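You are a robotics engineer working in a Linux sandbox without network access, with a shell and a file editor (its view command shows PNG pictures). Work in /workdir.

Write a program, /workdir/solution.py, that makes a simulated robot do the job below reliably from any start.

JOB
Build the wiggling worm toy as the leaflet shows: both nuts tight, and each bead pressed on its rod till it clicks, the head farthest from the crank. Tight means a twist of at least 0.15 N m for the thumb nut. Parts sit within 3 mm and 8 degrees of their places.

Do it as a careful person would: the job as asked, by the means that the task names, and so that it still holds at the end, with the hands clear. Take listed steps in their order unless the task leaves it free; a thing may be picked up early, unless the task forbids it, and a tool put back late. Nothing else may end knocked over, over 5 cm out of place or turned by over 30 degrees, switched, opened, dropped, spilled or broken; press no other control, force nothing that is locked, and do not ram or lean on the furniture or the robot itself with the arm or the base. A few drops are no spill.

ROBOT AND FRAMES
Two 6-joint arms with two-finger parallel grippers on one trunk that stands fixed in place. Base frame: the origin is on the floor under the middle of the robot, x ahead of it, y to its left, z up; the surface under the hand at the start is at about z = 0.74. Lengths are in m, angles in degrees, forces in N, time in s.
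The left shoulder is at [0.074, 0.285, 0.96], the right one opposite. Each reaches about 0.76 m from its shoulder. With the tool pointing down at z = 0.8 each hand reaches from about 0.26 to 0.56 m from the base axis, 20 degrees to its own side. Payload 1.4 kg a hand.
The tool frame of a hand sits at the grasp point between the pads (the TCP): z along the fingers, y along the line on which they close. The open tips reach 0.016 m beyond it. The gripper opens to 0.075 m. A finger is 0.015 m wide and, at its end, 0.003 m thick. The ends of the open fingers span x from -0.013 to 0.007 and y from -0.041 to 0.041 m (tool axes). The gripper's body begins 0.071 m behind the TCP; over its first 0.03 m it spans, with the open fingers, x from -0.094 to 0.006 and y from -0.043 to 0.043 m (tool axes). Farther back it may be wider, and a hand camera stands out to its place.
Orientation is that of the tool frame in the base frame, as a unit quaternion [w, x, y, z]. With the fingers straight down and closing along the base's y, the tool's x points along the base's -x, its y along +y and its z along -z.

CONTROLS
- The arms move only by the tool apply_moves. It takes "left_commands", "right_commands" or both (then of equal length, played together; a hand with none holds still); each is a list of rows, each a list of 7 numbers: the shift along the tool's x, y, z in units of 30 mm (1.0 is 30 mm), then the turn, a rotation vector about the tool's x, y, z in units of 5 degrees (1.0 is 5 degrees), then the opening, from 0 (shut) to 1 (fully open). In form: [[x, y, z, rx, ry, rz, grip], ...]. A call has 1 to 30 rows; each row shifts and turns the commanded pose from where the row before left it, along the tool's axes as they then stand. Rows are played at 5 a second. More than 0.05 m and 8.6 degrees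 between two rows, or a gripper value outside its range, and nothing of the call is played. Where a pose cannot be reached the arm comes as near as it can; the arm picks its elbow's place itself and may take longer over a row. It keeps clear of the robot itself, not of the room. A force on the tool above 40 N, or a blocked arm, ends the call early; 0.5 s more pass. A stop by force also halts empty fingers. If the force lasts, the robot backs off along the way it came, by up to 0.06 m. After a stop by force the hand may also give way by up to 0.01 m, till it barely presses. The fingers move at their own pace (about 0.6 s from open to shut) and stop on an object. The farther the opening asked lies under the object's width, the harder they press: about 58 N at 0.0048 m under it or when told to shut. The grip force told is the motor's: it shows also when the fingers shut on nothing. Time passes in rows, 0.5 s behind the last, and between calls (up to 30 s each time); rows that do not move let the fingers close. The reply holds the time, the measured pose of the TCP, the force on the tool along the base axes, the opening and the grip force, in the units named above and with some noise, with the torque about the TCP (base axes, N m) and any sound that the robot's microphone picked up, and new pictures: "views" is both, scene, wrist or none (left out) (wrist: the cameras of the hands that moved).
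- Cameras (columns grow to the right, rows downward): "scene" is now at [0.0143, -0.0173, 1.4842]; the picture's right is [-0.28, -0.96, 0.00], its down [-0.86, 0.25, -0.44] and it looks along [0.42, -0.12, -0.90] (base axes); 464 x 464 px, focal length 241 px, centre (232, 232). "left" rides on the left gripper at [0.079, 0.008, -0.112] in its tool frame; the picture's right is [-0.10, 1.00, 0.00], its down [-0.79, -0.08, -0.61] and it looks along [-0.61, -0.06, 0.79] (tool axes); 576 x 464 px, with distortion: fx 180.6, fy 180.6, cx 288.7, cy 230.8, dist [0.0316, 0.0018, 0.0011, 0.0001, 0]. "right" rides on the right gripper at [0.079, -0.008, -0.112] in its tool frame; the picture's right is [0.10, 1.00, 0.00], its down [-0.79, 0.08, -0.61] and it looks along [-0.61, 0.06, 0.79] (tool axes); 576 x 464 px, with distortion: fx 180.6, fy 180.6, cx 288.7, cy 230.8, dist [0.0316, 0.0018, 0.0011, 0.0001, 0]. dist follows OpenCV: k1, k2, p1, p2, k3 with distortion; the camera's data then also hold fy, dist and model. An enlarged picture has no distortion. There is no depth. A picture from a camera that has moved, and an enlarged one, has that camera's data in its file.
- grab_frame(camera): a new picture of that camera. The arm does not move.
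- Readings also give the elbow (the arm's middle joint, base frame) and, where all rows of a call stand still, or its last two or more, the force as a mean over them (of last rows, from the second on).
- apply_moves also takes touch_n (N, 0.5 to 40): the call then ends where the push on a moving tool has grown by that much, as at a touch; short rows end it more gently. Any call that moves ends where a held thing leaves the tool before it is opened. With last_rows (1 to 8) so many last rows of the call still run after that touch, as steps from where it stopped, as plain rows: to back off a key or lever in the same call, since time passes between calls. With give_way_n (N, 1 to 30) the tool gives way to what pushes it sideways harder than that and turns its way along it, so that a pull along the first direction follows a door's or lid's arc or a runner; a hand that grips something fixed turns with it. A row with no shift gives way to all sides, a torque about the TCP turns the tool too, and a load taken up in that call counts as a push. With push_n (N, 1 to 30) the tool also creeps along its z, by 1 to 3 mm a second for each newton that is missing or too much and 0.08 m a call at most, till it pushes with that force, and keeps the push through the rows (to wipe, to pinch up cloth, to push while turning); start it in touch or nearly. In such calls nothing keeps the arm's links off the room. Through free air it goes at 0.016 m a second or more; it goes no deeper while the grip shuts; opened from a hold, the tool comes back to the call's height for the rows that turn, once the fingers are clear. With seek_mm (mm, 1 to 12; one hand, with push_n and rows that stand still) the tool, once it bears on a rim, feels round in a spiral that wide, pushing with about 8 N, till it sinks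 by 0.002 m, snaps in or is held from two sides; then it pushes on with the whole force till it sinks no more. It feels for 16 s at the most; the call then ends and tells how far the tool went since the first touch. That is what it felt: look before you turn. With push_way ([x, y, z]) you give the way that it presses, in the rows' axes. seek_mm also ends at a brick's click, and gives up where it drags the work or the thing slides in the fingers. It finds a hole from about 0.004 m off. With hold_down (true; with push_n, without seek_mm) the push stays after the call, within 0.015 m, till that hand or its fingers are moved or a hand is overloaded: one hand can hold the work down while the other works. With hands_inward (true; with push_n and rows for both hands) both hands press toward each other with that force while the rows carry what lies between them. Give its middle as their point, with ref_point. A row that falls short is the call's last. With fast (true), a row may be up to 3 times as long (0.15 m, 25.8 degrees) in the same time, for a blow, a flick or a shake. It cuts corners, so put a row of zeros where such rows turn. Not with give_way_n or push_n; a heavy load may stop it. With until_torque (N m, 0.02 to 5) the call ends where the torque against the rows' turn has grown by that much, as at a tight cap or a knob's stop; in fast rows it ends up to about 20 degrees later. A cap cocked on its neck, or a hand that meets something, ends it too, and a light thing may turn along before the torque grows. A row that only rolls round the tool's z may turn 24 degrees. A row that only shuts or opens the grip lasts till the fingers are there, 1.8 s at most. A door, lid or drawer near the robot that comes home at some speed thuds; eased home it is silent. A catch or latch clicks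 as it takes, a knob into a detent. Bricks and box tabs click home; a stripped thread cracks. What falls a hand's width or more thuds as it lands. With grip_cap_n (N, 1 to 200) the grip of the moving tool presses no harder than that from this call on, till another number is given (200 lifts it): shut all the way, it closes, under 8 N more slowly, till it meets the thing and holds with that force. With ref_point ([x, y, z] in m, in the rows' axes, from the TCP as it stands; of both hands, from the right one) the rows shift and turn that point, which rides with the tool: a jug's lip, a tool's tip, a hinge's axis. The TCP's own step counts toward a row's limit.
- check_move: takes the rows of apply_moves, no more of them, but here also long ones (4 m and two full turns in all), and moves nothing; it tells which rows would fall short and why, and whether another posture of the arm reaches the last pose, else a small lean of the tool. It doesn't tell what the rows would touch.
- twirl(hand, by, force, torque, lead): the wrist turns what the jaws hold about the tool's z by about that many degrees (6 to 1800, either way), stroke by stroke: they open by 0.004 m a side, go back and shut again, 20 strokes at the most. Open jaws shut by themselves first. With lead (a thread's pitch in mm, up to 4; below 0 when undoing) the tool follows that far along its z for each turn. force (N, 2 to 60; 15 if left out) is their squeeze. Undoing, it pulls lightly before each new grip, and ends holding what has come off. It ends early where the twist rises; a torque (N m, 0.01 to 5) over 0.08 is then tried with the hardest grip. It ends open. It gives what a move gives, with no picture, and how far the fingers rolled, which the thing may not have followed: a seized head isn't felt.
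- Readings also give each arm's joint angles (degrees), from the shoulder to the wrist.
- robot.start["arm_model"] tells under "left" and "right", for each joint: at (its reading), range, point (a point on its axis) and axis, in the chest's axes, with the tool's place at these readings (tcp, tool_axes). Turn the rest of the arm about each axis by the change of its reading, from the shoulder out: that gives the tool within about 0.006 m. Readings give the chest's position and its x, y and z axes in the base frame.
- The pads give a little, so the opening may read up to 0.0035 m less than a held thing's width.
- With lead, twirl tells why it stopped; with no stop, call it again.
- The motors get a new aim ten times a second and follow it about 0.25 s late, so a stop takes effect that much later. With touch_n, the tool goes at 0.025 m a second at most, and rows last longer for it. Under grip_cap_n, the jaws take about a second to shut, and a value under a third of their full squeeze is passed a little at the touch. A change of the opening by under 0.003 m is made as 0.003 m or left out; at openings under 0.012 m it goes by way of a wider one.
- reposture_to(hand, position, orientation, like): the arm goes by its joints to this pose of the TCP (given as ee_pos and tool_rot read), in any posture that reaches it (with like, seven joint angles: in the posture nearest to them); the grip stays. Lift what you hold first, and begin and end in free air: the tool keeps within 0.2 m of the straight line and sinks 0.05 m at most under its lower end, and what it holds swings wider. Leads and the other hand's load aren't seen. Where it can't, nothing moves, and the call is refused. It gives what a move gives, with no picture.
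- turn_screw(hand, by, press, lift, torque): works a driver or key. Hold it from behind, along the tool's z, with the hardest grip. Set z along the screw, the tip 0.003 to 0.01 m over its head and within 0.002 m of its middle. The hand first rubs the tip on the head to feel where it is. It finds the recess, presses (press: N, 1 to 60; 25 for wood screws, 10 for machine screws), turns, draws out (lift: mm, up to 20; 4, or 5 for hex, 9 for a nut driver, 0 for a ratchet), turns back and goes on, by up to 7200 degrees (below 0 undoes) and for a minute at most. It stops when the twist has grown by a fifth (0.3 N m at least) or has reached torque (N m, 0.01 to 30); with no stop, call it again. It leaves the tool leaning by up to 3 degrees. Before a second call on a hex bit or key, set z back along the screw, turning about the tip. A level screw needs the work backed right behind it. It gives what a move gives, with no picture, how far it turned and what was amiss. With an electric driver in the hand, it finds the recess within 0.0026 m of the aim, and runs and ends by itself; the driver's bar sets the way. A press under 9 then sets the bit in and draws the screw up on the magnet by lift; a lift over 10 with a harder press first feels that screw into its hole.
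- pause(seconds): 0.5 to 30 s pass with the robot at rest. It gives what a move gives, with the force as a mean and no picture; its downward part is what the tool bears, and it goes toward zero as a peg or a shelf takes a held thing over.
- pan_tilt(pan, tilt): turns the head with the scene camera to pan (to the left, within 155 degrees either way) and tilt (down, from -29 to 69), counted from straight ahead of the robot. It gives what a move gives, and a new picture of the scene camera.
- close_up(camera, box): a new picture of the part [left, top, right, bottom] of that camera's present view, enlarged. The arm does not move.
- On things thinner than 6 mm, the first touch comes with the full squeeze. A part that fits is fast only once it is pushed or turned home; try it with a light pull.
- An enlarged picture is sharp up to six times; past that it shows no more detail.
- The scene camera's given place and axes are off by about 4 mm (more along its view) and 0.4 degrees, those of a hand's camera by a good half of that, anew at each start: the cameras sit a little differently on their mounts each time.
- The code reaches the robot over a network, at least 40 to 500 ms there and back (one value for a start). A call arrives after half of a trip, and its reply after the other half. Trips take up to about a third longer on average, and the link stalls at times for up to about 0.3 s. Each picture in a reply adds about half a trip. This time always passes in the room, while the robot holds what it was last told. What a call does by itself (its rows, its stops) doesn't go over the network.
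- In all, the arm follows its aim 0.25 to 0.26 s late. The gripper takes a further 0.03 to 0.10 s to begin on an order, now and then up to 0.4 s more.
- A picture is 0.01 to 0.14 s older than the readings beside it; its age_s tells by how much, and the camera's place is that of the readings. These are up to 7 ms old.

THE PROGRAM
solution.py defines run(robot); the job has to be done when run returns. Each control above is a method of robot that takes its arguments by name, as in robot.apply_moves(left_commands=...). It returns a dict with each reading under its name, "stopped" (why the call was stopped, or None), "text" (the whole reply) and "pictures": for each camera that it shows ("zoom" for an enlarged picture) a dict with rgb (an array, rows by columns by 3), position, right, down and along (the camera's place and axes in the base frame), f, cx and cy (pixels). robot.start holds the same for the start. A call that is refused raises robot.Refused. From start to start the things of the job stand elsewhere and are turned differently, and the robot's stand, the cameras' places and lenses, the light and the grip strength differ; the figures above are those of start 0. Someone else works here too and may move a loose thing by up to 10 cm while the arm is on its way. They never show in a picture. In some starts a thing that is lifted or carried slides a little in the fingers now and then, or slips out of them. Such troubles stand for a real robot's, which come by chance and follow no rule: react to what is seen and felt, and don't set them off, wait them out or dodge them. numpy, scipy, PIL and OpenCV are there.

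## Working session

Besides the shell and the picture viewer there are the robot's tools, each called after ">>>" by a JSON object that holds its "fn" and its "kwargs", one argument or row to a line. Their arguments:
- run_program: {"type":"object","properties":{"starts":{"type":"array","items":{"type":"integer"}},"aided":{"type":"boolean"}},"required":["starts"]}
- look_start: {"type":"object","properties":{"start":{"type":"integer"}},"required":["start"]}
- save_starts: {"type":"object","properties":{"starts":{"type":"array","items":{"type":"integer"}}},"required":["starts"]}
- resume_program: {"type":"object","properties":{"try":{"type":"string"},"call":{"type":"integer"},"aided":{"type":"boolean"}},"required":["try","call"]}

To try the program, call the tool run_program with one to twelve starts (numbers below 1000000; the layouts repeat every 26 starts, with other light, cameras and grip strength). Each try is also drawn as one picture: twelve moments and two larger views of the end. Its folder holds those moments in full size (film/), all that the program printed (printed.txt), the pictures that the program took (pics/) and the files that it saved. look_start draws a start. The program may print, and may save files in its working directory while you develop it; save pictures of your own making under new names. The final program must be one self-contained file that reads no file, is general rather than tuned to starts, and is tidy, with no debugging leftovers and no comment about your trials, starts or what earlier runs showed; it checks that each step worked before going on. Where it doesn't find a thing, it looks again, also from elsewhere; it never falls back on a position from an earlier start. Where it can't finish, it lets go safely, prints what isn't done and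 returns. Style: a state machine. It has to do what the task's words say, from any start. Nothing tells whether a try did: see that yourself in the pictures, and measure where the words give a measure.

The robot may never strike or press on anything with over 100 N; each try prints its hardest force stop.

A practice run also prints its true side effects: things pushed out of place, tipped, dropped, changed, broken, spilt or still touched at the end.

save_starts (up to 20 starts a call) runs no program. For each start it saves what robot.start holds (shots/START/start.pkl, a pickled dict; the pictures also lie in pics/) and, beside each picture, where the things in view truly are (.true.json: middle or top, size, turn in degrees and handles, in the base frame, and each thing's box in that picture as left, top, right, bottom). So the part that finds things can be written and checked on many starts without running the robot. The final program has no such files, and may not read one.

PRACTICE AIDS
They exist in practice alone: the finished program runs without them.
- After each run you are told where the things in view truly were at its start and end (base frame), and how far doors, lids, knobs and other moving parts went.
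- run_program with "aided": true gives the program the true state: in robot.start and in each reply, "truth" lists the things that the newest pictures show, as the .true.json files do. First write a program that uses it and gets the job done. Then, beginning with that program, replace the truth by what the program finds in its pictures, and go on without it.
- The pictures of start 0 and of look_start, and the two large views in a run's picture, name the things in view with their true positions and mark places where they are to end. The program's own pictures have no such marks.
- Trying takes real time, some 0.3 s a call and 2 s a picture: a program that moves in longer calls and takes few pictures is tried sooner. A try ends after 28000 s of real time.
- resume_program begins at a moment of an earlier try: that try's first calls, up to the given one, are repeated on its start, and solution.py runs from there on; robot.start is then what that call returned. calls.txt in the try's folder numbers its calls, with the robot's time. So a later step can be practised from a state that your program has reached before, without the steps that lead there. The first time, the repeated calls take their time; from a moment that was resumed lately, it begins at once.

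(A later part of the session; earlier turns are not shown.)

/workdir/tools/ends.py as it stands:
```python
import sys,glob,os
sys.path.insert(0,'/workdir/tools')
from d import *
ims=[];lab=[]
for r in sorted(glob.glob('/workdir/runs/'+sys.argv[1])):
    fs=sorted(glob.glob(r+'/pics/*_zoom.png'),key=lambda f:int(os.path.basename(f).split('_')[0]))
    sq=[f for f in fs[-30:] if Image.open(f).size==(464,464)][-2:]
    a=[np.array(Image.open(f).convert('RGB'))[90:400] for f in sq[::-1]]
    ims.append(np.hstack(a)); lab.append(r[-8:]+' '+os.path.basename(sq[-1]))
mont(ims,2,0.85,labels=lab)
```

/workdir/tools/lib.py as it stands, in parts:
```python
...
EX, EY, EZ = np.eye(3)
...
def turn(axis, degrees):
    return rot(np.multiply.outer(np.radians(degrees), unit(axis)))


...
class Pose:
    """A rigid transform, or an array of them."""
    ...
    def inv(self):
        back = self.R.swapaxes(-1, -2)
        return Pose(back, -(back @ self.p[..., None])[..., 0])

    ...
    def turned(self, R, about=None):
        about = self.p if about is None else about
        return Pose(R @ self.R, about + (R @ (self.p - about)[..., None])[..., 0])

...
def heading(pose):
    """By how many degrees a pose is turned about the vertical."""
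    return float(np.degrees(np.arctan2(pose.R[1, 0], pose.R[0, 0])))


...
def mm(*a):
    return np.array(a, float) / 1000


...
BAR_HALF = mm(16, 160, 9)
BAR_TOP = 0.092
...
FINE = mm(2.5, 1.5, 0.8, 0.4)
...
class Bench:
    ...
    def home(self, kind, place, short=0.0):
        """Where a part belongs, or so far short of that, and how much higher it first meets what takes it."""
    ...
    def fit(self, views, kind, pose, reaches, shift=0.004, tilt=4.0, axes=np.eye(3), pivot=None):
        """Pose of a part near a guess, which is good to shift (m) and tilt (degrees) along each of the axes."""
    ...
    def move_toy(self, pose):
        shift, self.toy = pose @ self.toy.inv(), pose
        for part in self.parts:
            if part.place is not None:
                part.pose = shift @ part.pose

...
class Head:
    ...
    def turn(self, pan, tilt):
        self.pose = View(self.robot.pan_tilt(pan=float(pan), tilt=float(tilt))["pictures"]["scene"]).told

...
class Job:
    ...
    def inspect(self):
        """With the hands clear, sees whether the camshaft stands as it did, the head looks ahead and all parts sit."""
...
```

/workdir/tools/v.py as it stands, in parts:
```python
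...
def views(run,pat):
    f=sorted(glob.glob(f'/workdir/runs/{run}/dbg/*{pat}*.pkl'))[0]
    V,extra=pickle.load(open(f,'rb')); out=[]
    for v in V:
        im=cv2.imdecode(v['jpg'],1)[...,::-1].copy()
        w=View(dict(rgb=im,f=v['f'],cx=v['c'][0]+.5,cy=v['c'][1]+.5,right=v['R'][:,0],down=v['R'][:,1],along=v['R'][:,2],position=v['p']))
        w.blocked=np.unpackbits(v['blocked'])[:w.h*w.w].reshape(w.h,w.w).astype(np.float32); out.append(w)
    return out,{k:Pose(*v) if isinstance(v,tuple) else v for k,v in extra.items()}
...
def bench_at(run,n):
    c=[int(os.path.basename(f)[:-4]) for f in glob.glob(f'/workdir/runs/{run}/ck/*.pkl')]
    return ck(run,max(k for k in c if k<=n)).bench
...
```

```bash
cd /workdir; sed -n 1,258p src/find.py; cat tools/v.py
```

```text
# ---------------------------------------------------------------- finding things
ROUGH = mm(6, 4, 3, 2, 1.2, 0.7, 0.5)
FINE = mm(2.5, 1.5, 0.8, 0.4)
WIDE = np.r_[ROUGH[:3], FINE]


def blobs(mask, least):
    """Middles (pixels) of a mask's patches of at least so many pixels."""
    _, _, stats, middles = cv2.connectedComponentsWithStats(mask.astype(np.uint8))
    return middles[1:][stats[1:, cv2.CC_STAT_AREA] >= least]


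def mat_region(view):
    """Mask of all that lies within the mat's outline."""
    mask = grow(shrink(view.mat_mask(), 1), 5).astype(np.uint8)
    contours = cv2.findContours(mask, cv2.RETR_EXTERNAL, cv2.CHAIN_APPROX_SIMPLE)[0]
    region = np.zeros_like(mask)
    if contours:
        cv2.fillConvexPoly(region, cv2.convexHull(max(contours, key=cv2.contourArea)), 1)
    return region > 0


def rough_toy(view):
    """The toy's pose from its row of orange cams and its red crank, or None."""
    region = mat_region(view)
    cams = view.on_level(blobs(shrink(COLOURS["cam"](view) & (view.val > 0.35) & region, 1), 20), MAT_Z + 0.046)
    if len(cams) < 8:
        return None
    near = [np.sort(np.linalg.norm(cams - c, axis=1))[1] < 0.04 for c in cams]
    cams = cams[near, :2]
    if len(cams) < 7:
        return None
    middle = vec(*cams.mean(0), MAT_Z)
    along = np.r_[np.linalg.svd(cams - cams.mean(0))[2][0], 0]
    red = view.on_level(blobs(COLOURS["nut"](view) & region, 15), MAT_Z + 0.062)
    if not len(red):
        return None
    along *= min((1, -1), key=lambda s: np.linalg.norm((red - middle + 0.18 * s * along)[:, :2], axis=1).min())
    return Pose(np.c_[np.cross(along, EZ), along, EZ], middle)


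def find_mat(views, near):
    """A crossing of the mat's grid close to a point, with the grid's direction."""
    points, ways = [], []
    for view in views:
        uv, n, _ = grid_points(view)
        points.append(view.on_level(uv, MAT_Z))
        ways.append(view.on_level(uv + n[:, ::-1] * (1, -1), MAT_Z) - points[-1])
    points, ways = np.vstack(points) - near, np.vstack(ways)
    yaw = np.degrees(np.angle(np.exp(4j * np.arctan2(ways[:, 1], ways[:, 0])).sum())) / 4

    def waves(a):
        return np.exp(2j * np.pi * (points @ turn(EZ, a))[:, :2] / GRID).sum(0)

    yaw = max(yaw + np.arange(-3, 3, 0.05), key=lambda a: np.abs(waves(a)).sum())
    return Pose(turn(EZ, yaw), near) @ Pose(None, np.r_[np.angle(waves(yaw)) * GRID / (2 * np.pi), 0])


class Bench:
    """What is known of the work: the toy, the site where it first stood on the mat, and the parts."""

    def __init__(self, site):
        self.site, self.toy, self.phase, self.parts = site, site, 0.0, []
        self.empty_spots = []  # where a part seemed to be, but a close look showed none
        self.leeway = 0.0  # how much closer than usual a hand may come to things

    @property
    def shaft(self):
        return self.toy @ Pose(turn(EY, self.phase), SHAFT_Z * EZ)

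    def room(self, *without, margin=0.0):
        boxes = [(self.toy, *box) for box in TOY_BOXES + STUDS] + [(self.shaft, *box) for box in CRANK]
        boxes += [(self.site, *box) for box in (RACK, HOLDER, MAT, TABLE)] + [(self.site @ LEAFLET[0], *LEAFLET[1:])]
        return Room(boxes, [part for part in self.parts if part not in without], margin - self.leeway)

    def fitted(self, kind, place):
        return next((part for part in self.parts if (part.kind, part.place) == (kind, place)), None)

    def loose(self, kind):
        return [part for part in self.parts if part.kind == kind and part.place is None]

    def missing(self):
        """The kinds of which fewer parts are known than the toy needs."""
        return list(collections.Counter(kind for kind, _ in STEPS) - collections.Counter(part.kind for part in self.parts))

    def is_level(self, point):
        """Whether a bead at a point is clear of the mat's edge."""
        return self.floor_under(point, 0.005) == self.floor_under(point, -0.0145)

    def is_ready(self, part):
        """Whether a loose part can go straight to its place. A bead has to stand on its flat, on level ground."""
        return part.kind not in BEADS or (self.is_level(part.pose.p) and part.pose.R[2, 2] > 0.99 and not part.maybe_tipped)

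    def home(self, kind, place, short=0.0):
        """Where a part belongs, or so far short of that, and how much higher it first meets what takes it."""
        if kind in BEADS:
            top = self.fitted("rod", place).pose @ (ROD_HALF * EZ)
            return Pose(self.toy.R, top - BEAD_SEAT * EZ), BEAD_FLAT + BEAD_SEAT
        if kind == "rod":
            x, y, z = cam_middles(self.phase)[place]
            z += np.sqrt(CAM_R ** 2 - max(abs(x) - 0.003, 0) ** 2)
            point, entry = vec(0, y, z + ROD_HALF), BAR_TOP - z
        elif kind == "nut":
            point, entry = vec(0, STUD_Y[place], BAR_TOP + NUT_HALF), STUD_TOP - BAR_TOP
        elif kind == "bar":
            point, entry = (BAR_TOP - BAR_HALF[2]) * EZ, STUD_TOP - POSTS[0][1][2]
        else:
            point, entry = CARD_HOME, SLOTS[0][1][2] - CARD_HOME[2]
        return self.toy @ Pose(None, point + short * EZ), entry - short

    def is_home(self, part, proud=0.0):
        """Whether a fitted part is at its place, or stands at most so far proud of it. A bead sways with its rod."""
        off = self.home(part.kind, part.place)[0].inv() @ part.pose
        log("   placed", part.kind, part.place, off.p * 1e3, angle(off.R[:, 2], EZ))  # DEV
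        aside = 0.008 if part.kind in BEADS else 0.0035
        return norm(off.p[:2]) < aside and -0.0035 < off.p[2] < proud + 0.0035 and angle(off.R[:, 2], EZ) < 8

    def floor_under(self, point, inset=0.0):
        """Height of the mat or the table under a point."""
        p = (self.site.inv() @ point)[..., :2]
        return np.where(np.all((p > MAT[0][:2] + inset) & (p < MAT[1][:2] - inset), -1), MAT_Z, TABLE_Z)

    def screens(self, parts, toy=None, boxes=TOY_BOXES, plate=TRUNK[0]):
        """The large things that can hide something: pairs of a pose and boxes."""
        return [(toy or self.toy, boxes), (self.shaft, CRANK), (self.site, [RACK, HOLDER, MAT]),
                (self.site @ LEAFLET[0], [LEAFLET[1:]]), (Pose(), [plate]),
                *((part.pose, [SCREENS[part.kind]]) for part in parts if part.kind in SCREENS)]

    def hidden_share(self, point, eyes, own=None):
        """What share of a small patch round a point is hidden from each of many eyes."""
        screens = [(pose.inv(), pose.inv() @ eyes, boxes) for pose, boxes in self.screens(set(self.parts) - {own})]
        return np.mean([np.any([behind(places, back @ corner, boxes) for back, places, boxes in screens], 0)
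                        for corner in ring(point + 0.004 * EZ, EZ, 0.013, 4)[:, :3]], 0)

    def in_sight(self, view, points, own=None, boxes=TOY_BOXES):
        """Which points neither the kit nor the robot hide in a view. They may belong to a part of their own."""
        others = [part for part in self.parts
                  if not (own and part.kind == own.kind and (part.kind in SCREENS or part.pose.gap(own.pose)[0] < 0.02))]
        screens = self.screens(others, own.pose if own and own.kind == "frame" else None, boxes, PLATE)
        seen = view.sample(view.project(points), view.blocked) < 0.5
        for pose, solids in screens:
            back = pose.inv()
            seen &= ~behind(back @ points, back @ view.pose.p, solids)
        for part in others:
            if part.kind in BEADS and (own or part.place is not None):
                seen &= ~behind_ball(points, view.pose.p, part.pose.p, BEAD_R)
        return seen

    def fit(self, views, kind, pose, reaches, shift=0.004, tilt=4.0, axes=np.eye(3), pivot=None):
        """Pose of a part near a guess, which is good to shift (m) and tilt (degrees) along each of the axes."""
        sigma = np.r_[np.broadcast_to(shift, 3), np.radians(np.broadcast_to(tilt, 3)) * (kind not in BEADS), kind in SWELL]
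        free = np.eye(7)[:, sigma > 0]

        def at(x):
            return pose.turned(rot(axes @ free[3:6] @ x), pivot).shifted(axes @ free[:3] @ x)

        def shape(x, view):
            now = at(x)
            rows, seen = OUTLINES[kind](now.inv() @ view.pose.p)
            return placed(now, rows * np.r_[1 + SWELL.get(kind, 0 * EZ) * (free[6] @ x), 1, 1, 1]), seen

        def sight(x, view, points):
            return self.in_sight(view, points, Part(kind, at(x)))

        def colour(view):
            return COLOURS[kind](view) | (kind in BEADS and COLOURS["grey"](view) | (view.val < 0.14))

        fit = Fit(views, shape, np.zeros(free.shape[1]), sigma @ free, reaches, colour if kind in COLOURS else None, sight)
        fit.pose = at(fit.x)
        return fit

    def shows(self, view, part):
        """Whether a view would show most of a part."""
        points = part.pose @ part.balls()[:, :3] + 0.004 * EZ
        return np.mean(self.in_sight(view, points, part) & view.inside(view.project(points), 10)) > 0.5

    def seek(self, views, kind, pose, shift, tilt, axes=np.eye(3), pivot=None):
        """Likely poses of a part that may be off a guess by as much as shift (m) and tilt (degrees)."""
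        def at(x):
            return pose.turned(rot(x[:, 3:] @ axes.T), pivot).shifted(x[:, :3] @ axes.T)

        outlines, masks = [], [COLOURS.get(kind, COLOURS["bar"])(view) for view in views]
        for view in views:
            rows, seen = OUTLINES[kind](pose.inv() @ view.pose.p)
            rows = rows[seen & self.in_sight(view, pose @ rows[:, :3], Part(kind, pose))]
            outlines.append(rows[::1 + len(rows) // 200])
        return at(likeliest(views, outlines, masks, at, np.r_[shift, np.radians(tilt)], max(shift) / 12))

    def by_frame(self, view, pose, shifts):
        """A camera's pose with that one of some shifts at which its view shows most of the toy's frame."""
        def shown_from(shift):
            view.pose = pose.shifted(shift)
            fit = self.fit([view], "frame", self.toy, FINE, mm(1, 1, 0), 0)
            return fit.share * fit.count - 300 * norm(shift)

        return pose.shifted(max(shifts, key=shown_from))

    def move_toy(self, pose):
        shift, self.toy = pose @ self.toy.inv(), pose
        for part in self.parts:
            if part.place is not None:
                part.pose = shift @ part.pose

    def track_toy(self, views):
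        """Follows the toy, which is light and slides: by its bar once that is on, else by its frame.
        Tells whether the views show it."""
        bar = self.fitted("bar", 0)
        kind, on_toy = ("bar", self.toy.inv() @ bar.pose) if bar else ("frame", Pose())
        pose = self.toy @ on_toy  # DEV

        def fit_from(toy, reaches):
            return self.fit(views, kind, toy @ on_toy, reaches, mm(4, 4, 0), (0, 0, 1.5))

        fit = fit_from(self.toy, FINE)
        for span in (15, 40, 100):
            if fit.share < (0.56 if span == 15 else 0.45):
                guesses = [self.toy, *self.seek(views, "frame", self.toy, mm(span, span, 0), (0, 0, min(0.4 * span, 30)))]
                other = max((fit_from(guess, WIDE) for guess in guesses), key=lambda f: f.share)
                fit = other if other.share > fit.share + 0.05 else fit
        log("   toy", kind, (pose.inv() @ fit.pose).p[:2] * 1e3, np.degrees(rotvec(pose.R.T @ fit.pose.R)[2]), fit.share, fit.count)  # DEV
        dbg("toy", views, fit, toy=self.toy, pose=fit.pose)  # DEV
        if fit.share > (0.34 if self.fitted("rod", 0) else 0.4) and fit.count > 40:
            self.move_toy(fit.pose @ on_toy.inv())
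            return True
        return False

    def track_cams(self, views):
        """Follows the camshaft, which turns under a hard push on a rod, and what rides on it."""
        def shape(x, view):
            eye = self.toy.inv() @ view.pose.p
            rows = np.vstack([flanks(c - CAM_HALF * EY, c + CAM_HALF * EY, CAM_R, eye, 6) for c in cam_middles(x[0])])
            return placed(self.toy, rows), np.ones(len(rows), bool)

        def sight(_, view, points):
            return self.in_sight(view, points, boxes=FRAME_BOXES)

        fit = max((Fit(views, shape, [self.phase + d], [20], FINE, COLOURS["cam"], sight) for d in range(0, 360, 40)),
                  key=lambda f: f.count * f.share)
        log("   cams", wrap(fit.x[0]), fit.share, fit.count, fit.error)  # DEV
        if fit.share > 0.55 and fit.count > 15:
            before = [self.home("rod", i)[0].p for i in range(8)]
            self.phase = wrap(fit.x[0])
            for part in self.parts:
                if part.place is not None and part.kind in BEADS + ("rod",):
                    part.pose = part.pose.shifted(self.home("rod", part.place)[0].p - before[part.place])
        return fit  # DEV

    def sway(self, views, bead):
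        """Measures how far a bead that is home is from where it would be on an upright rod and an unturned cam."""
        upright = self.home("rod", bead.place)[0].p + (ROD_HALF - BEAD_SEAT) * EZ
        guess = bead.pose.shifted((upright - bead.pose.p) * EZ)
        fit = max((self.fit(views, bead.kind, guess, reaches, mm(3, 3, 0)) for reaches in (FINE, WIDE)), key=lambda f: f.share)
        bead.pose = fit.pose if fit.share > 0.42 else guess
        log("   sway", bead.place, (bead.pose.p - upright)[:2] * 1e3, fit.share, fit.count, true_sway(self, bead.place))  # DEV
        return bead.pose.p - upright + (cam_middles(self.phase) - cam_middles(0))[bead.place] * EZ

import sys,glob,pickle
sys.path.insert(0,'/workdir/tools')
from lib import *
from d import mont,draw
def views(run,pat):
    f=sorted(glob.glob(f'/workdir/runs/{run}/dbg/*{pat}*.pkl'))[0]
    V,extra=pickle.load(open(f,'rb')); out=[]
    for v in V:
        im=cv2.imdecode(v['jpg'],1)[...,::-1].copy()
        w=View(dict(rgb=im,f=v['f'],cx=v['c'][0]+.5,cy=v['c'][1]+.5,right=v['R'][:,0],down=v['R'][:,1],along=v['R'][:,2],position=v['p']))
        w.blocked=np.unpackbits(v['blocked'])[:w.h*w.w].reshape(w.h,w.w).astype(np.float32); out.append(w)
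    return out,{k:Pose(*v) if isinstance(v,tuple) else v for k,v in extra.items()}
from d import load
import json
SITES=pickle.load(open('/workdir/tools/sites.pkl','rb'))
def survey(s):
    out=[]
    for d in load(f'007_start{s}'):
        if d['tag'] in('finger',''): continue
        v=View(d); v.pose=Pose(*d['pose']); v.tag=d['tag']; out.append(v)
    return out
def truth(s):
    T={}
    for f in glob.glob(f'/workdir/shots/{s}/pics/*.true.json'):
        J=json.load(open(f)); J=J if isinstance(J,list) else J.get('things',J)
        for t in J: T[t['name'],tuple(t['centre'])]=t
    return list(T.values())
def fake_arms():
    A=[]
    for side in('left','right'):
        a=Arm.__new__(Arm); a.side=side; a.chain=Chain(side); a.errors=np.zeros(23); a.marks=np.empty((0,15)); a.q=vec(0,10,100,60,90,0); a.mount=Pose(None,(.079,0,-.112)); A.append(a)
    return A
def describe(p):
    if not p: return '-'
    G=p.goal@p.in_hand.inv(); f=lambda T:np.degrees(np.arcsin(-T.R[2,0]))
    return f"{p.arm.side[0]}{p.cost:.1f}/{f(G):.0f}"+(f"l{np.degrees(np.arcsin(abs(p.tool.R[2,1]))):.0f}" if abs(p.tool.R[2,1])>.03 else '')
import lib
def ck(run,n):
    class U(pickle.Unpickler):
        def persistent_load(s,i): return None
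        def find_class(s,m,n): return getattr(lib,n) if hasattr(lib,n) and not m.startswith(('numpy','collections','builtins')) else super().find_class(m,n)
    return U(open(f'/workdir/runs/{run}/ck/{n}.pkl','rb')).load()
import os
def allviews(run,pat):
    out=[]
    for f in sorted(glob.glob(f'/workdir/runs/{run}/dbg/*{pat}*.pkl')):
        V,e=views(run,os.path.basename(f)[:-4]); V[0].c0=e['pose'].p; V[0].toy=e['toy']; out.append(V[0])
    return out
def bench_at(run,n):
    c=[int(os.path.basename(f)[:-4]) for f in glob.glob(f'/workdir/runs/{run}/ck/*.pkl')]
    return ck(run,max(k for k in c if k<=n)).bench
Bench.leeway=0.0
```

```bash
cd /workdir && cat src/fit.py | sed -n 1,110p; python3 tools/build.py lib; cat > tools/b1.py <<'E'
from v import *
import lib
lib.log=lambda *a:None
for d in sorted(glob.glob('/workdir/runs/'+sys.argv[1])):
    run=os.path.basename(d); fs=sorted(glob.glob(d+'/dbg/*inspect.pkl'))
    if not fs: continue
    print('==',run)
    n0=int(os.path.basename(fs[0])[:4])
    ts=[f for f in sorted(glob.glob(d+'/dbg/*toy.pkl')) if int(os.path.basename(f)[:4])>n0]
    for f in fs[:3]+ts[1:12:3]:
        n=os.path.basename(f)[:-4]; V,e=views(run,n); b=bench_at(run,int(n[:4]))
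        toy=e['toy'] if 'inspect' in n else e['pose']@Pose(None,-(BAR_TOP-BAR_HALF[2])*EZ)
        b.move_toy(toy); s=n+' '
        for W in ([V] if 'inspect' in n else [V[:1]]):
            for k,p,sh,t in (('nut',0,mm(1,1,0),(0,0,15)),('nut',1,mm(1,1,0),(0,0,15)),('frame',0,mm(2,2,0),(0,0,1)),('bar',0,mm(2,2,0),(0,0,1))):
                h=b.toy if k=='frame' else b.home(k,p)[0]
                F=max((b.fit(W,k,h.turned(turn(EZ,a)),FINE,sh,t) for a in ((0,10,20) if k=='nut' else (0,))),key=lambda f:f.share)
                o=h.inv()@F.pose
                s+=f"| {k} {o.p[0]*1e3:5.2f} {o.p[1]*1e3:5.2f} "+(f"{-heading(o)*2.55:5.2f} " if k!='nut' else '')+f"({F.share:.2f} {F.count:3d}) "
        print(s)
E
cd tools; python3 b1.py '043_*'
```

```text
# ---------------------------------------------------------------- fitting shapes to pictures
# An outline is an array of rows: a point on a visible edge, then the edge's direction there.
def edge(a, b, step=0.003):
    n = int(np.clip(round(norm(np.subtract(b, a)) / step), 3, 40)) if step < 1 else int(step)
    s = (np.arange(n) + 0.8) / (n + 0.6)
    return np.c_[np.outer(1 - s, a) + np.outer(s, b), np.tile(unit(np.subtract(b, a)), (n, 1))]


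def ring(centre, axis, radius, n=24):
    u = unit(np.cross(axis, EX if abs(unit(axis)[0]) < 0.9 else EY))
    v = np.cross(unit(axis), u)
    a = np.arange(n)[:, None] * 2 * np.pi / n
    return np.c_[centre + radius * (np.cos(a) * u + np.sin(a) * v), np.cos(a) * v - np.sin(a) * u]


def ball_outline(centre, radius, eye, n=72):
    k = (radius / norm(centre - eye)) ** 2
    return ring(centre + k * (eye - centre), eye - centre, radius * np.sqrt(1 - k), n)


def flanks(a, b, radius, eye, n=20):
    """The two sides of a cylinder from a to b."""
    side = radius * unit(np.cross(b - a, a - eye))
    return np.vstack([edge(a + side, b + side, n), edge(b - side, a - side, n)])


def box_edges(lo, hi, counts=(8, 8, 4)):
    rows = []
    for k in range(3):
        for i in (lo, hi):
            for j in (lo, hi):
                a = np.roll([lo[k], i[(k + 1) % 3], j[(k + 2) % 3]], k)
                rows.append(edge(a, a + (hi[k] - lo[k]) * np.eye(3)[k], counts[k]))
    return np.vstack(rows)


def behind(points, eye, boxes, pad=-0.0003):
    """Which points the boxes (low corner, high corner) hide from the eye."""
    d = eye - points
    d = np.where(np.abs(d) < 1e-9, 1e-9, d)
    hidden = np.zeros(len(points), bool)
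    for lo, hi in boxes:
        a, b = (np.subtract(lo, pad) - points) / d, (np.add(hi, pad) - points) / d
        hidden |= np.maximum(np.minimum(a, b).max(1), 0) < np.minimum(np.maximum(a, b).min(1), 1)
    return hidden


def behind_ball(points, eye, middle, radius):
    d = eye - points
    share = np.clip(np.sum((middle - points) * d, 1) / np.sum(d * d, 1), 0, 1)
    return np.linalg.norm(points + share[:, None] * d - middle, axis=1) < radius


def placed(pose, outline):
    return np.c_[pose @ outline[:, :3], outline[:, 3:] @ pose.R.T]


def find_edges(view, outline, reach, colour=None):
    """For each row of an outline the nearest clear edge within reach (m): place, normal and whether
    there is one. With a colour's mask, only edges count that have that colour on at least one side."""
    X = outline[:, :3]
    uv = view.project(X)
    t = view.project(X + 1e-4 * outline[:, 3:]) - uv
    n = np.c_[t[:, 1], -t[:, 0]] / np.maximum(np.linalg.norm(t, axis=1, keepdims=True), 1e-9)
    span = np.clip(reach * view.scale(X), 2.0, 70.0)
    s = np.arange(-np.ceil(span.max()) - 4, np.ceil(span.max()) + 4.1, 0.5)
    at = uv[:, None] + s[:, None] * n[:, None]
    tone = np.sqrt(view.sample(at) + 4)
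    slope = tone[:, 2:] - tone[:, :-2]
    rise = np.linalg.norm(slope[:, 7:-7], axis=2)
    sharp = np.minimum(rise, np.linalg.norm(slope[:, 7:-7] - (slope[:, :-14] + slope[:, 14:]) / 2, axis=2))
    mid = s[8:-8]
    peak = (rise >= np.roll(rise, 1, 1)) & (rise >= np.roll(rise, -1, 1)) & view.inside(at[:, 8:-8], 3)
    peak &= np.abs(mid) < span[:, None] - 0.4
    if colour is not None:
        own = view.sample(at, colour) > 0.5
        peak &= own[:, 13:-3] | own[:, 3:-13]
    score = np.minimum(sharp, 0.8 + 0.2 * sharp) * peak * (1 - 0.5 * (mid / span[:, None]) ** 2)
    i, k = np.arange(len(X)), np.clip(np.argmax(score, 1), 1, len(mid) - 2)
    a, b, c = rise[i, k - 1], rise[i, k], rise[i, k + 1]
    offset = mid[k] + 0.25 * np.clip((a - c) / np.minimum(a - 2 * b + c, -1e-6), -1, 1)
    return uv + offset[:, None] * n, n, (score[i, k] > 0) & (sharp[i, k] > 0.2)


class Fit:
    """Fits the numbers x of a shape to edges in views. shape(x, view) gives its outline and which rows
    face the camera, sight(x, view, points) which of them nothing hides. x stays within about sigma of
    its first value. The search narrows over reaches (m)."""

    def __init__(self, views, shape, x, sigma, reaches, colour=None, sight=None):
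        first, sigma = np.array(x, float), np.asarray(sigma, float)
        self.x = first.copy()
        masks = [colour(v).astype(np.float32) if colour else None for v in views]
        for reach in reaches:
            J, r, limit, self.marks, expected = [], [], [], [], 0
            for view, mask in zip(views, masks):
                outline, seen = shape(self.x, view)
                seen = seen & view.inside(view.project(outline[:, :3]), 4)
                if sight:
                    seen &= sight(self.x, view, outline[:, :3])
                if not seen.any():
                    continue
                expected += seen.sum()
                found, n, ok = find_edges(view, outline[seen], reach, mask)
                rows, found, n = np.nonzero(seen)[0][ok], found[ok], n[ok]
                uv = view.project(outline[rows, :3])
                moved = [view.project(shape(self.x + d, view)[0][rows, :3]) for d in 1e-6 * np.eye(len(first))]
                J.append(np.stack([np.sum((m - uv) * n, 1) for m in moved], 1) / 1e-6)
2753 lines
== 043_start130
1412_inspect | nut -0.41  0.75 (0.92  72) | nut -0.56  0.49 (0.88  69) | frame -0.57  0.77 -0.12 (0.81 276) | bar -0.01  0.02  0.03 (0.59 253) 
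1440_inspect | nut -0.39  0.86 (0.87  68) | nut -0.58  0.67 (0.91  71) | frame -0.61  0.91 -0.10 (0.80 273) | bar -0.02  0.06  0.01 (0.62 267) 
1532_inspect | nut -0.38  0.59 (0.87  68) | nut -0.39  0.51 (0.95  74) | frame -0.53  0.75 -0.22 (0.82 281) | bar  0.00  0.42 -0.08 (0.58 250) 
1425_toy | nut -0.65  0.50 (0.86  64) | nut  0.00  0.00 (0.00   0) | frame -0.24  0.62 -0.28 (0.73  93) | bar -0.14 -0.12  0.14 (0.61  83) 
1444_toy | nut -0.23 -1.65 (0.88  52) | nut  0.00  0.00 (0.00   0) | frame -1.09 -0.64  0.67 (0.72  91) | bar  0.00 -0.03  0.19 (0.55  82) 
1486_toy | nut  0.00  0.00 (0.00   0) | nut -0.68  1.21 (1.00  13) | frame -0.96 -0.88  0.73 (0.80 106) | bar  0.14  0.16  0.26 (0.72  49) 
1532_toy | nut  0.00  0.00 (0.00   0) | nut -0.28  0.31 (0.91  71) | frame -1.07  0.24 -0.15 (0.82 119) | bar  0.02  0.07 -0.06 (0.57 122) 
== 043_start131
1216_inspect | nut  0.61  0.33 (0.85  66) | nut  1.00  0.18 (0.85  66) | frame  0.35  0.50 -0.37 (0.72 235) | bar  0.01  0.09  0.01 (0.57 236) 
1245_inspect | nut  0.64  0.26 (0.83  65) | nut  0.93 -0.02 (0.82  64) | frame  0.37  0.26 -0.42 (0.73 236) | bar -0.01  0.07  0.02 (0.58 239) 
1331_inspect | nut  0.57  0.35 (0.81  63) | nut  0.92  0.04 (0.86  67) | frame  0.33  0.35 -0.41 (0.71 230) | bar -0.01 -0.11  0.01 (0.58 237) 
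1232_toy | nut  0.58  0.48 (0.89  67) | nut  0.80  0.39 (0.69  54) | frame  0.53  0.66 -0.30 (0.79 132) | bar  0.08 -0.03 -0.09 (0.62 193) 
1249_toy | nut  0.78  2.62 (0.85  64) | nut  0.00  0.00 (0.00   0) | frame -0.56  2.23 -0.09 (0.72  71) | bar -0.20 -0.50  0.13 (0.52  73) 
1293_toy | nut  0.00  0.00 (0.00   0) | nut  0.00  0.00 (0.00   0) | frame -0.73 -0.69 -1.66 (0.79  96) | bar -0.51 -0.24 -1.11 (0.64  89) 
1331_toy | nut  0.00  0.00 (0.00   0) | nut  0.87  0.23 (0.84  63) | frame -0.44  1.24 -0.78 (0.80 106) | bar -0.02 -0.00 -0.03 (0.58 120) 
== 043_start208
1386_inspect | nut -0.46  0.27 (0.94  73) | nut -0.27  0.14 (0.96  75) | frame -0.38  0.34 -0.27 (0.83 265) | bar  0.02  0.31  0.01 (0.61 229) 
1404_inspect | nut -0.49 -0.02 (0.92  72) | nut -0.32 -0.12 (0.92  72) | frame -0.41  0.14 -0.29 (0.79 254) | bar  0.01  0.01 -0.01 (0.62 234) 
1464_inspect | nut -0.41  0.09 (0.88  69) | nut -0.30 -0.05 (0.96  75) | frame -0.44  0.14 -0.24 (0.83 266) | bar -0.02 -0.19  0.03 (0.60 228) 
1400_toy | nut -0.46  0.46 (0.87  52) | nut  0.00  0.00 (0.00   0) | frame -0.55  0.72  0.24 (0.59  75) | bar -0.07 -0.10  0.16 (0.64  83) 
1423_toy | nut  0.00  0.00 (0.00   0) | nut  0.00  0.00 (0.00   0) | frame -1.48 -1.19 -1.28 (0.66  75) | bar -0.40  0.43 -0.88 (0.88  23) 
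1464_toy | nut  0.00  0.00 (0.00   0) | nut -0.23  0.04 (0.91  71) | frame -1.21  1.01 -0.63 (0.83 112) | bar -0.02 -0.01 -0.00 (0.62 117) 
1481_toy | nut -0.30  2.20 (0.88  53) | nut -0.31  0.61 (0.93  57) | frame -1.18  1.29 -0.46 (0.69 166) | bar -0.04  0.09 -0.09 (0.57 148) 
== 043_start216
1354_inspect | nut -0.42  0.04 (0.90  70) | nut -0.33 -0.03 (0.94  73) | frame -0.56  0.18 -0.22 (0.78 257) | bar -0.00  0.05 -0.01 (0.63 269) 
1380_inspect | nut -0.36 -0.02 (0.92  72) | nut -0.29 -0.10 (0.94  73) | frame -0.53  0.12 -0.19 (0.80 264) | bar  0.00 -0.03  0.03 (0.64 273) 
1464_inspect | nut -0.39  0.20 (0.94  73) | nut -0.31  0.06 (0.94  73) | frame -0.48  0.23  0.13 (0.83 276) | bar -0.00  0.30 -0.00 (0.63 271) 
1367_toy | nut -0.73 -0.04 (0.89  67) | nut -0.80  0.59 (0.76  38) | frame -0.54  0.06 -0.13 (0.67 152) | bar  0.08  0.02 -0.04 (0.59 156) 
1384_toy | nut -0.21  0.22 (0.95  71) | nut  0.00  0.00 (0.00   0) | frame -1.70 -0.59  0.87 (0.61 145) | bar -0.25  0.03  0.54 (0.54  67) 
1424_toy | nut  0.00  0.00 (0.00   0) | nut  0.14 -0.80 (0.67  14) | frame -1.55 -1.71  0.24 (0.70  78) | bar -0.02 -0.26  0.41 (0.61  56) 
1464_toy | nut  0.00  0.00 (0.00   0) | nut -0.12 -0.02 (0.95  74) | frame -1.32 -0.13 -0.13 (0.82 112) | bar -0.05  0.29 -0.09 (0.65 139) 
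== 043_start234
1417_inspect | nut  0.10  0.61 (0.90  70) | nut  0.85  0.45 (0.91  71) | frame  0.38  0.65 -0.51 (0.82 270) | bar  0.01 -0.04 -0.02 (0.62 275) 
1436_inspect | nut  0.14  0.66 (0.92  72) | nut  0.87  0.52 (0.95  74) | frame  0.30  0.77 -0.37 (0.81 269) | bar  0.00 -0.07  0.00 (0.60 264) 
1557_inspect | nut  0.17  0.63 (0.88  69) | nut  0.77  0.50 (0.92  69) | frame  0.34  0.74 -0.36 (0.82 272) | bar  0.03  0.59 -0.00 (0.58 255) 
1432_toy | nut -0.16  0.25 (0.79  62) | nut  0.00  0.00 (0.00   0) | frame  0.24  0.59 -0.31 (0.68  85) | bar -0.34 -0.12  0.41 (0.53  84) 
1447_toy | nut  0.16  0.93 (0.92  69) | nut  1.46 -0.37 (1.00  10) | frame -0.73 -0.05  0.08 (0.64 195) | bar -0.03  0.04  0.18 (0.57 135) 
1483_toy | nut  0.00  0.00 (0.00   0) | nut  0.34 -0.26 (1.00   2) | frame -0.66 -1.83  0.49 (0.73  83) | bar -0.03 -0.16  0.92 (0.56  15) 
1525_toy | nut  0.00  0.00 (0.00   0) | nut  0.38 -1.11 (0.88  29) | frame -0.77 -0.79 -0.39 (0.72  81) | bar -0.02 -0.86  0.20 (0.46  49) 
== 043_start236
1324_inspect | nut -0.40  0.81 (0.88  69) | nut -0.32  0.67 (0.91  71) | frame -0.57  0.83 -0.31 (0.78 273) | bar  0.00  0.02 -0.01 (0.64 293) 
1352_inspect | nut -0.44  0.92 (0.88  69) | nut -0.40  0.84 (0.91  71) | frame -0.54  0.99 -0.29 (0.78 270) | bar  0.00  0.06  0.03 (0.64 295) 
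1428_inspect | nut -0.48  0.68 (0.88  69) | nut -0.50  0.46 (0.90  70) | frame -0.60  0.78 -0.23 (0.78 272) | bar  0.02  0.20  0.03 (0.64 295) 
1338_toy | nut -0.51  0.66 (0.94  73) | nut  0.00  0.00 (0.00   0) | frame -0.64  0.84 -0.09 (0.79 260) | bar  0.17 -0.00 -0.11 (0.58  90) 
1357_toy | nut -0.43  0.71 (0.92  69) | nut  0.00  0.00 (0.00   0) | frame -1.32  0.49  0.23 (0.72 158) | bar -0.06 -0.00  0.12 (0.63  94) 
1397_toy | nut  0.00  0.00 (0.00   0) | nut -0.49  0.14 (0.84  31) | frame -1.30  0.57 -0.05 (0.73  81) | bar  0.06  0.33  0.11 (0.61  70) 
== 043_start243
1587_inspect | nut  0.75  1.07 (0.83  65) | nut -0.21  0.71 (0.91  71) | frame  0.12  1.13  0.58 (0.80 295) | bar  0.01 -0.00  0.01 (0.65 321) 
1654_inspect | nut  0.87  0.86 (0.82  64) | nut -0.21  0.57 (0.91  71) | frame  0.16  0.94  0.52 (0.80 294) | bar -0.01  0.00 -0.01 (0.65 318) 
1725_inspect | nut  0.75  0.85 (0.85  66) | nut -0.23  0.62 (0.88  69) | frame  0.18  0.97  0.53 (0.82 301) | bar  0.00 -0.05  0.02 (0.64 314) 
1601_toy | nut  0.80  0.44 (0.72  56) | nut  0.00  0.00 (0.00   0) | frame  0.54  0.75  0.08 (0.81 105) | bar -0.15  0.10  0.22 (0.39  49) 
1630_toy | nut  0.67  0.48 (0.77  60) | nut  0.00  0.00 (0.00   0) | frame  0.52  0.82 -0.01 (0.79 108) | bar -0.07  0.07  0.18 (0.41  56) 
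1654_toy | nut  0.00  0.00 (0.00   0) | nut -0.21  0.57 (0.91  71) | frame  0.12  1.09  0.56 (0.83 149) | bar -0.03  0.05 -0.06 (0.65 162) 
1683_toy | nut  0.00  0.00 (0.00   0) | nut  0.42 -0.32 (0.63  47) | frame -0.89 -0.78 -0.19 (0.49  51) | bar  0.05  0.24  0.15 (0.46  89) 
== 043_start247
1249_inspect | nut -0.17 -0.07 (0.90  70) | nut  0.09 -0.24 (0.93  70) | frame -0.25 -0.05 -0.24 (0.77 261) | bar  0.00  0.00  0.01 (0.64 290) 
1275_inspect | nut -0.19 -0.20 (0.86  67) | nut  0.25 -0.33 (0.90  70) | frame -0.23 -0.14 -0.32 (0.79 270) | bar -0.00  0.01 -0.02 (0.64 290) 
1398_inspect | nut -0.18 -0.27 (0.88  69) | nut  0.20 -0.43 (0.94  73) | frame -0.14 -0.25 -0.06 (0.82 277) | bar -0.01  0.07 -0.04 (0.68 306) 
1262_toy | nut -0.29 -0.62 (0.87  65) | nut  0.00  0.00 (0.00   0) | frame -0.30 -0.52 -0.11 (0.76 249) | bar  0.09 -0.03 -0.03 (0.55 112) 
1279_toy | nut -0.26 -0.91 (0.85  66) | nut  0.00  0.00 (0.00   0) | frame -0.85 -1.17  0.62 (0.79 114) | bar  0.04 -0.24 -0.08 (0.62 156) 
1313_toy | nut  0.00  0.00 (0.00   0) | nut  0.00  0.00 (0.00   0) | frame -1.12 -0.67  0.90 (0.65  91) | bar -0.26  0.68  0.82 (0.73  80) 
1354_toy | nut  0.00  0.00 (0.00   0) | nut  0.25 -1.99 (0.48  14) | frame -0.86 -0.08  0.79 (0.56  66) | bar -0.09 -1.11  0.63 (0.61  76) 
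== 043_start252
1396_inspect | nut  0.89  0.96 (0.87  68) | nut  0.83  0.85 (0.92  72) | frame  0.61  1.03 -0.10 (0.76 267) | bar  0.01 -0.02 -0.02 (0.60 297) 
1414_inspect | nut  0.97  0.88 (0.90  70) | nut  0.87  0.86 (0.92  72) | frame  0.58  1.02 -0.05 (0.74 259) | bar  0.01  0.00  0.03 (0.59 291) 
1492_inspect | nut  0.96  0.84 (0.87  68) | nut  0.96  0.74 (0.90  70) | frame  0.78  0.95 -0.15 (0.82 284) | bar  0.02  0.20 -0.01 (0.61 301) 
1410_toy | nut  0.92  0.46 (0.81  61) | nut  1.17  0.41 (0.51  38) | frame  0.88  0.82 -0.09 (0.67 133) | bar  0.02 -0.06 -0.05 (0.62 188) 
1431_toy | nut  0.98  0.62 (0.95  19) | nut  0.00  0.00 (0.00   0) | frame -1.13  0.48  0.47 (0.52  67) | bar -0.19 -0.09  0.24 (0.66 105) 
1478_toy | nut  0.00  0.00 (0.00   0) | nut  0.96 -1.07 (0.79  49) | frame  0.29 -0.58  0.73 (0.48  47) | bar -0.05 -0.14  0.01 (0.53  61) 
1502_toy | nut  1.20  0.01 (0.87  65) | nut  1.60  2.22 (0.56  38) | frame -0.27  1.60 -0.82 (0.52 132) | bar  0.10 -0.12 -0.29 (0.57 169) 
== 043_start259
1370_inspect | nut  0.16 -0.35 (0.82  64) | nut -0.45 -0.44 (0.95  71) | frame -0.52 -0.26  0.33 (0.79 263) | bar  0.00 -0.05 -0.01 (0.58 248) 
1407_inspect | nut  0.03 -0.30 (0.86  67) | nut -0.50 -0.60 (0.95  71) | frame -0.59 -0.35  0.12 (0.72 241) | bar -0.00  0.01  0.03 (0.58 253) 
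1489_inspect | nut  0.18 -0.49 (0.90  70) | nut -0.47 -0.64 (0.96  72) | frame -0.51 -0.46  0.35 (0.79 263) | bar -0.00  0.01 -0.01 (0.60 258) 
1383_toy | nut -0.11 -0.19 (0.85  66) | nut  0.00  0.00 (0.00   0) | frame -0.18 -0.24  0.05 (0.75  79) | bar -0.15 -0.62  0.08 (0.61  91) 
1407_toy | nut  0.00  0.00 (0.00   0) | nut -0.50 -0.60 (0.95  71) | frame -0.57 -0.23  0.21 (0.70 117) | bar -0.03 -0.02 -0.01 (0.56 123) 
1443_toy | nut  0.00  0.00 (0.00   0) | nut  0.00  0.00 (0.00   0) | frame -1.45  1.36 -0.91 (0.79  79) | bar -0.10 -0.00 -1.02 (0.81  17) 
1489_toy | nut  0.00  0.00 (0.00   0) | nut -0.42 -0.67 (0.96  75) | frame -1.22  0.29 -0.13 (0.81 120) | bar  0.04  0.04  0.04 (0.59 127) 
```

```bash
cd /workdir && sed -n 110,155p src/fit.py; sed -n 259,402p src/find.py; cat tools/ed.py
```

```text
                J.append(np.stack([np.sum((m - uv) * n, 1) for m in moved], 1) / 1e-6)
                r.append(np.sum((uv - found) * n, 1))
                limit.append(np.clip(reach * view.scale(outline[rows, :3]), 1.6, 70.0))
                self.marks.append((view, rows, found))
            self.share, self.count, self.error = 0.0, 0, sigma
            if not sum(map(len, r)):
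                return
            J, r, limit, step = np.vstack(J), np.concatenate(r), np.concatenate(limit), np.zeros(len(first))
            for k in (1.5, 1.0, 0.8, 0.6, 0.5, 0.5):
                w = tukey(r + J @ step, k * limit) / (0.5 * limit) ** 2
                info = J.T @ (J * w[:, None]) + np.diag(sigma ** -2)
                step = -np.linalg.solve(info, J.T @ (w * r) + (self.x - first) / sigma ** 2)
            self.x = self.x + step
            self.good = np.abs(r + J @ step) < 0.5 * limit
            self.count = int(self.good.sum())
            self.share = self.count / expected
            self.error = np.sqrt(np.diag(np.linalg.inv(info)))


def edge_distances(view, mask):
    """For each of six directions, how many pixels it is to an edge that runs that way along a mask."""
    tone = cv2.GaussianBlur(np.sqrt(view.img + 4), (0, 0), 0.7)
    gx, gy = (cv2.Sobel(tone, -1, *k, scale=25) for k in ((1, 0), (0, 1)))
    edges = (cv2.Canny(gx.astype(np.int16), gy.astype(np.int16), 20, 40, L2gradient=True) > 0) & grow(mask, 3)
    way = 90 + np.degrees(np.arctan2(np.sum(2 * gx * gy, 2), np.sum(gx * gx - gy * gy, 2))) / 2
    return np.array([cv2.distanceTransform(np.uint8(~edges | (np.abs(wrap(way - a, 180)) > 25)), cv2.DIST_L2, 3)
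                     for a in range(0, 180, 30)])


def likeliest(views, outlines, masks, at, bounds, reach):
    """A few numbers x within bounds at which a shape, posed by at(x), lies best on the edges of views.
    A cloud of guesses is narrowed round its best ones; at first edges count from as far as reach (m)."""
    random, maps = np.random.default_rng(0), [edge_distances(view, mask) for view, mask in zip(views, masks)]
    cloud, spread = random.uniform(-1, 1, (5000, len(bounds))), 0.1
    for keep in (250, 80, 30, 30):
        poses, scores = at(cloud * bounds), np.zeros(len(cloud))
        for view, rows, distances in zip(views, outlines, maps):
            uv = view.project(poses @ rows[:, :3])
            along = view.project(poses @ (rows[:, :3] + 1e-3 * rows[:, 3:])) - uv
            way = np.round(np.arctan2(along[..., 1], along[..., 0]) * 6 / np.pi).astype(int) % 6
            u, v = np.clip(uv + 0.5, 0, (view.w - 1, view.h - 1)).astype(int).transpose(2, 0, 1)
            near = np.exp(-distances[way, v, u] / (1 + reach * view.scale(poses.p[0])))
            scores += np.where(view.inside(uv) & (view.blocked[v, u] < 0.5), near, 0.4).sum(1)
        best, spread, reach = cloud[np.argsort(-scores)[:keep]], spread / 2, reach / 2
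        cloud = np.vstack([best, np.repeat(best, 12, 0) + random.normal(0, spread, (12 * keep, len(bounds)))])
    return best[[0, -1]] * bounds
    def round_spots(self, view, kind, near=None, radius=0.0):
        """Places where something round of the kind's size and colour seems to lie, best first."""
        size, height = (NUT_R, NUT_HALF) if kind == "nut" else (BEAD_R, BEAD_FLAT)
        x, y = np.meshgrid(np.arange(-0.23, 0.32, 0.003), np.arange(-0.56, 0.45, 0.003))
        X = self.site @ np.c_[x.ravel(), y.ravel(), np.zeros(x.size)]
        if near is not None:
            X = X[np.linalg.norm((X - near)[:, :2], axis=1) < radius]
        X[:, 2] = self.floor_under(X, -0.006) + height
        mask = COLOURS[kind](view).astype(np.float32)
        X = X[view.inside(view.project(X), 5) & (view.scale(X) * size > 7)]
        X = X[view.sample(view.project(X), cv2.blur(mask, (15, 15))) > 0.4]
        X = X[self.in_sight(view, X + 0.004 * EZ)]
        X = X[self.room(*self.parts).clearance(np.c_[X + 0.009 * EZ, np.full(len(X), 0.009)][:, None]) > 0]
        u = np.cross(X - view.pose.p, view.pose.R[:, 1])
        v = np.cross(X - view.pose.p, u)
        u, v = (size * a / np.linalg.norm(a, axis=1, keepdims=True) for a in (u, v))
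        a = np.arange(16)[:, None] * np.pi / 8
        uv = view.project(X)
        spokes = (view.project(X + u) - uv)[:, None] * np.cos(a) + (view.project(X + v) - uv)[:, None] * np.sin(a)
        core, inner, outer = (uv[:, None] + k * spokes for k in (0.45, 0.78, 1.22))
        fill = (view.sample(core, mask).mean(1) + view.sample(inner, mask).mean(1)) / 2
        step = np.linalg.norm(np.sqrt(view.sample(inner) + 4) - np.sqrt(view.sample(outer) + 4), axis=2)
        rim = np.minimum(step / 1.6, 1).mean(1)
        spots = []
        for i in np.argsort(-(fill + rim - 0.5 * view.sample(outer, mask).mean(1))):
            if fill[i] > 0.68 and rim[i] > 0.7 and all(norm(X[i] - s) > 0.007 for s in spots):
                spots.append(X[i])
        return spots[:60]

    def resting_tilts(self, point, reach, tilt):
        """Ways for a flat part to lie at a point: level, or leaning over an edge of the mat."""
        p = self.site.inv() @ point
        ways = [np.eye(3)]
        for out, gap in ((-EX, p[0] - MAT[0][0]), (-EY, p[1] - MAT[0][1]), (EY, MAT[1][1] - p[1])):
            if abs(gap) < reach:
                ways.append(turn(np.cross(EZ, self.site.R @ out), tilt))
        return ways

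    def find_round(self, views, kind, near=None, radius=0.0):
        """Fits of the loose nuts, or beads of a kind, that the views show."""
        found, (share, count) = [], (0.66, 35) if kind == "grey" else (0.58, 25)
        for view in views:
            for spot in self.round_spots(view, kind, near, radius):
                if any(norm(spot - f.pose.p) < 0.02 for f in found):
                    continue
                guesses = [Pose(None, spot)]
                if kind == "nut":
                    edgewise = view.on_level(view.project(spot), MAT_Z + 0.0035)
                    guesses += [Pose(R, edgewise) for R in self.resting_tilts(spot, 0.02, 32)[1:]]
                shift = mm(5, 5, 2 if kind == "nut" else 0)
                fit = max((self.fit(views, kind, g, ROUGH[1:], shift, (5, 5, 15)) for g in guesses), key=lambda f: f.share)
                if fit.share > share and fit.count > count and all(norm(fit.pose.p - f.pose.p) > 0.02 for f in found):
                    found.append(fit)
        return found

    def find_bar(self, views):
        """Fits of the loose guide bar, found by its row of holes."""
        holes = []
        for view in views:
            size = 2 * int(0.008 * view.scale(self.site.p)) + 1
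            around = cv2.morphologyEx(view.val, cv2.MORPH_CLOSE, np.ones((size, size), np.uint8))
            brown = (COLOURS["bar"](view) & (view.val > 0.6 * around)).astype(np.float32)
            for X in view.on_level(blobs(view.val < 0.55 * around, size ** 2 / 14), MAT_Z + 2 * BAR_HALF[2]):
                rim = view.project(ring(X, EZ, 0.009, 16)[:, :3])
                if view.inside(rim).all() and view.sample(rim, brown).mean() > 0.9:
                    if all(norm(X - h) > 0.008 for h in holes):
                        holes.append(X)
        pattern, best = np.array(ROD_Y + list(STUD_Y)), (6.5, None)
        for a, b in itertools.combinations(holes, 2):
            for y in pattern if norm(b - a) > 0.11 else ():
                gaps = np.linalg.norm((a + np.outer(pattern - y, unit(b - a)))[:, None] - np.array(holes), axis=2)
                score = tukey(gaps.min(1), 0.008).sum()
                best = max(best, (score, (a - y * unit(b - a), unit(b - a))), key=lambda c: c[0])
        if best[1] is None:
            return []
        top, along = best[1]
        along *= np.sign(along @ self.site.R[:, 1])
        level = np.c_[np.cross(along, EZ), along, EZ]
        guesses = []
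        for R in self.resting_tilts(top, 0.025, 22):
            for drop in (0, 0.004, 0.009):
                p = views[0].on_level(views[0].project(top), top[2] - drop)
                guesses.append(Pose(R @ level, p - BAR_HALF[2] * R[:, 2]))
        fit = max((self.fit(views, "bar", g, ROUGH[2:]) for g in guesses), key=lambda f: f.share)
        return [fit] if fit.share > 0.5 else []

    def find_fallen_rods(self, views):
        """Fits of rods that lie on their sides, found as slim patches of their colour."""
        fits = []
        for view in views:
            labels, stats = cv2.connectedComponentsWithStats(np.uint8(shrink(COLOURS["rod"](view), 1)))[1:3]
            for k in 1 + np.nonzero(stats[1:, cv2.CC_STAT_AREA] > 200)[0]:
                uv = np.argwhere(labels == k)[:, ::-1]
                X = view.on_level(uv, self.floor_under(view.on_level(uv.mean(0), MAT_Z)) + ROD_R)
                spreads, ways = np.linalg.eigh(np.cov(X.T))
                if 0.018 ** 2 < spreads[2] < 0.028 ** 2 and spreads[1] < ROD_R ** 2:
                    fits.append(self.fit(views, "rod", Pose(swing(EZ, ways[:, 2]), X.mean(0)), WIDE, mm(5, 5, 1), (2, 2, 4)))
        return [fit for fit in fits if fit.share > 0.6 and fit.count > 40]

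    def find(self, views, kind, near, radius):
        """Fits of the loose parts of a kind that the views show."""
        if kind == "bar":
            return self.find_bar(views)
        if kind == "card":
            start = self.site @ Pose(None, CARD_START)
            guesses = [start, *self.seek(views, kind, start, mm(1, 60, 0), (0, CARD_PLAY, 0))]
            fits = [max((self.fit(views, kind, guess, ROUGH[2:], mm(1, 4, 0.3), (0, 4, 0.5)) for guess in guesses),
                        key=lambda f: f.share)]
        elif kind == "rod":
            fits = [self.fit(views, kind, self.site @ Pose(None, hole + ROD_HALF * EZ), FINE, mm(1, 1, 0), (0.3, 0.3, 0))
                    for hole in RACK_HOLES] + self.find_fallen_rods(views)
        else:
            return self.find_round(views, kind, near, radius)
        log("   find", kind, vec(*(f.share for f in fits)))  # DEV
        return [fit for fit in fits if fit.share > 0.35]

    def update(self, views, kinds, near=None, radius=0.0):
        """Adds the loose parts that the views show and that aren't known yet."""
        for kind in kinds:
            for fit in self.find(views, kind, near, radius):
                if all(norm(p - fit.pose.p) > 0.015 for p in [part.pose.p for part in self.parts] + self.empty_spots):
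                    self.parts.append(Part(kind, fit.pose))

    def confirm(self, views, part):
        """Corrects a part's pose by the views. Tells whether they show it where it was thought to be."""
        loose, pivot, guesses = part.place is None, None, [part.pose]
        shift, tilt = mm(4, 4, 1) if loose else mm(2, 2, 2), (3, 3, 2)
        if part.kind == "nut":
            tilt = (3, 3, 15) if loose else (0, 0, 10)
        elif part.kind in BEADS and loose:
            shift = mm(4, 4, 0 if self.is_level(part.pose.p) else 5)
        elif part.kind == "rod" and part.pose.R[2, 2] > 0.9:
            shift, tilt, pivot = mm(1, 1, 0.3), (0.3, 0.3, 0), part.pose @ mm(0, 0, -30)
            if not loose:
                shift, tilt, pivot = mm(0.4, 0.4, 0.3), (3, 3, 0), self.toy @ vec(0, ROD_Y[part.place], BAR_TOP - BAR_HALF[2])
                guesses = [self.home("rod", part.place)[0].turned(turn(axis, 2), pivot) for axis in (EX, EY, -EX, -EY)]
        fit = max((self.fit(views, part.kind, guess, reaches, shift, tilt, pivot=pivot)
                   for guess in guesses for reaches in (FINE, WIDE)), key=lambda f: f.share)
        log("   seen", part.kind, (fit.pose.p - part.pose.p) * 1e3, np.degrees(rotvec(fit.pose.R @ part.pose.R.T)), fit.share, fit.count, "sw", fit.x[-1])  # DEV
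        dbg(("loose_" if loose else "fitted_") + part.kind, views, fit, pose=fit.pose, toy=self.toy)  # DEV
        if fit.share < 0.42:
            return False
        part.pose = fit.pose
        return True
def sub(f,a,b,n=1):
    f='/workdir/src/'+f+'.py'; s=open(f).read(); assert a in s,(f,a); open(f,'w').write(s.replace(a,b,n))
def between(f,a,b,new):
    """replace from a up to (not including) b"""
    f='/workdir/src/'+f+'.py'; s=open(f).read(); i=s.index(a); j=s.index(b,i+1) if b else len(s); open(f,'w').write(s[:i]+new+s[j:])
```

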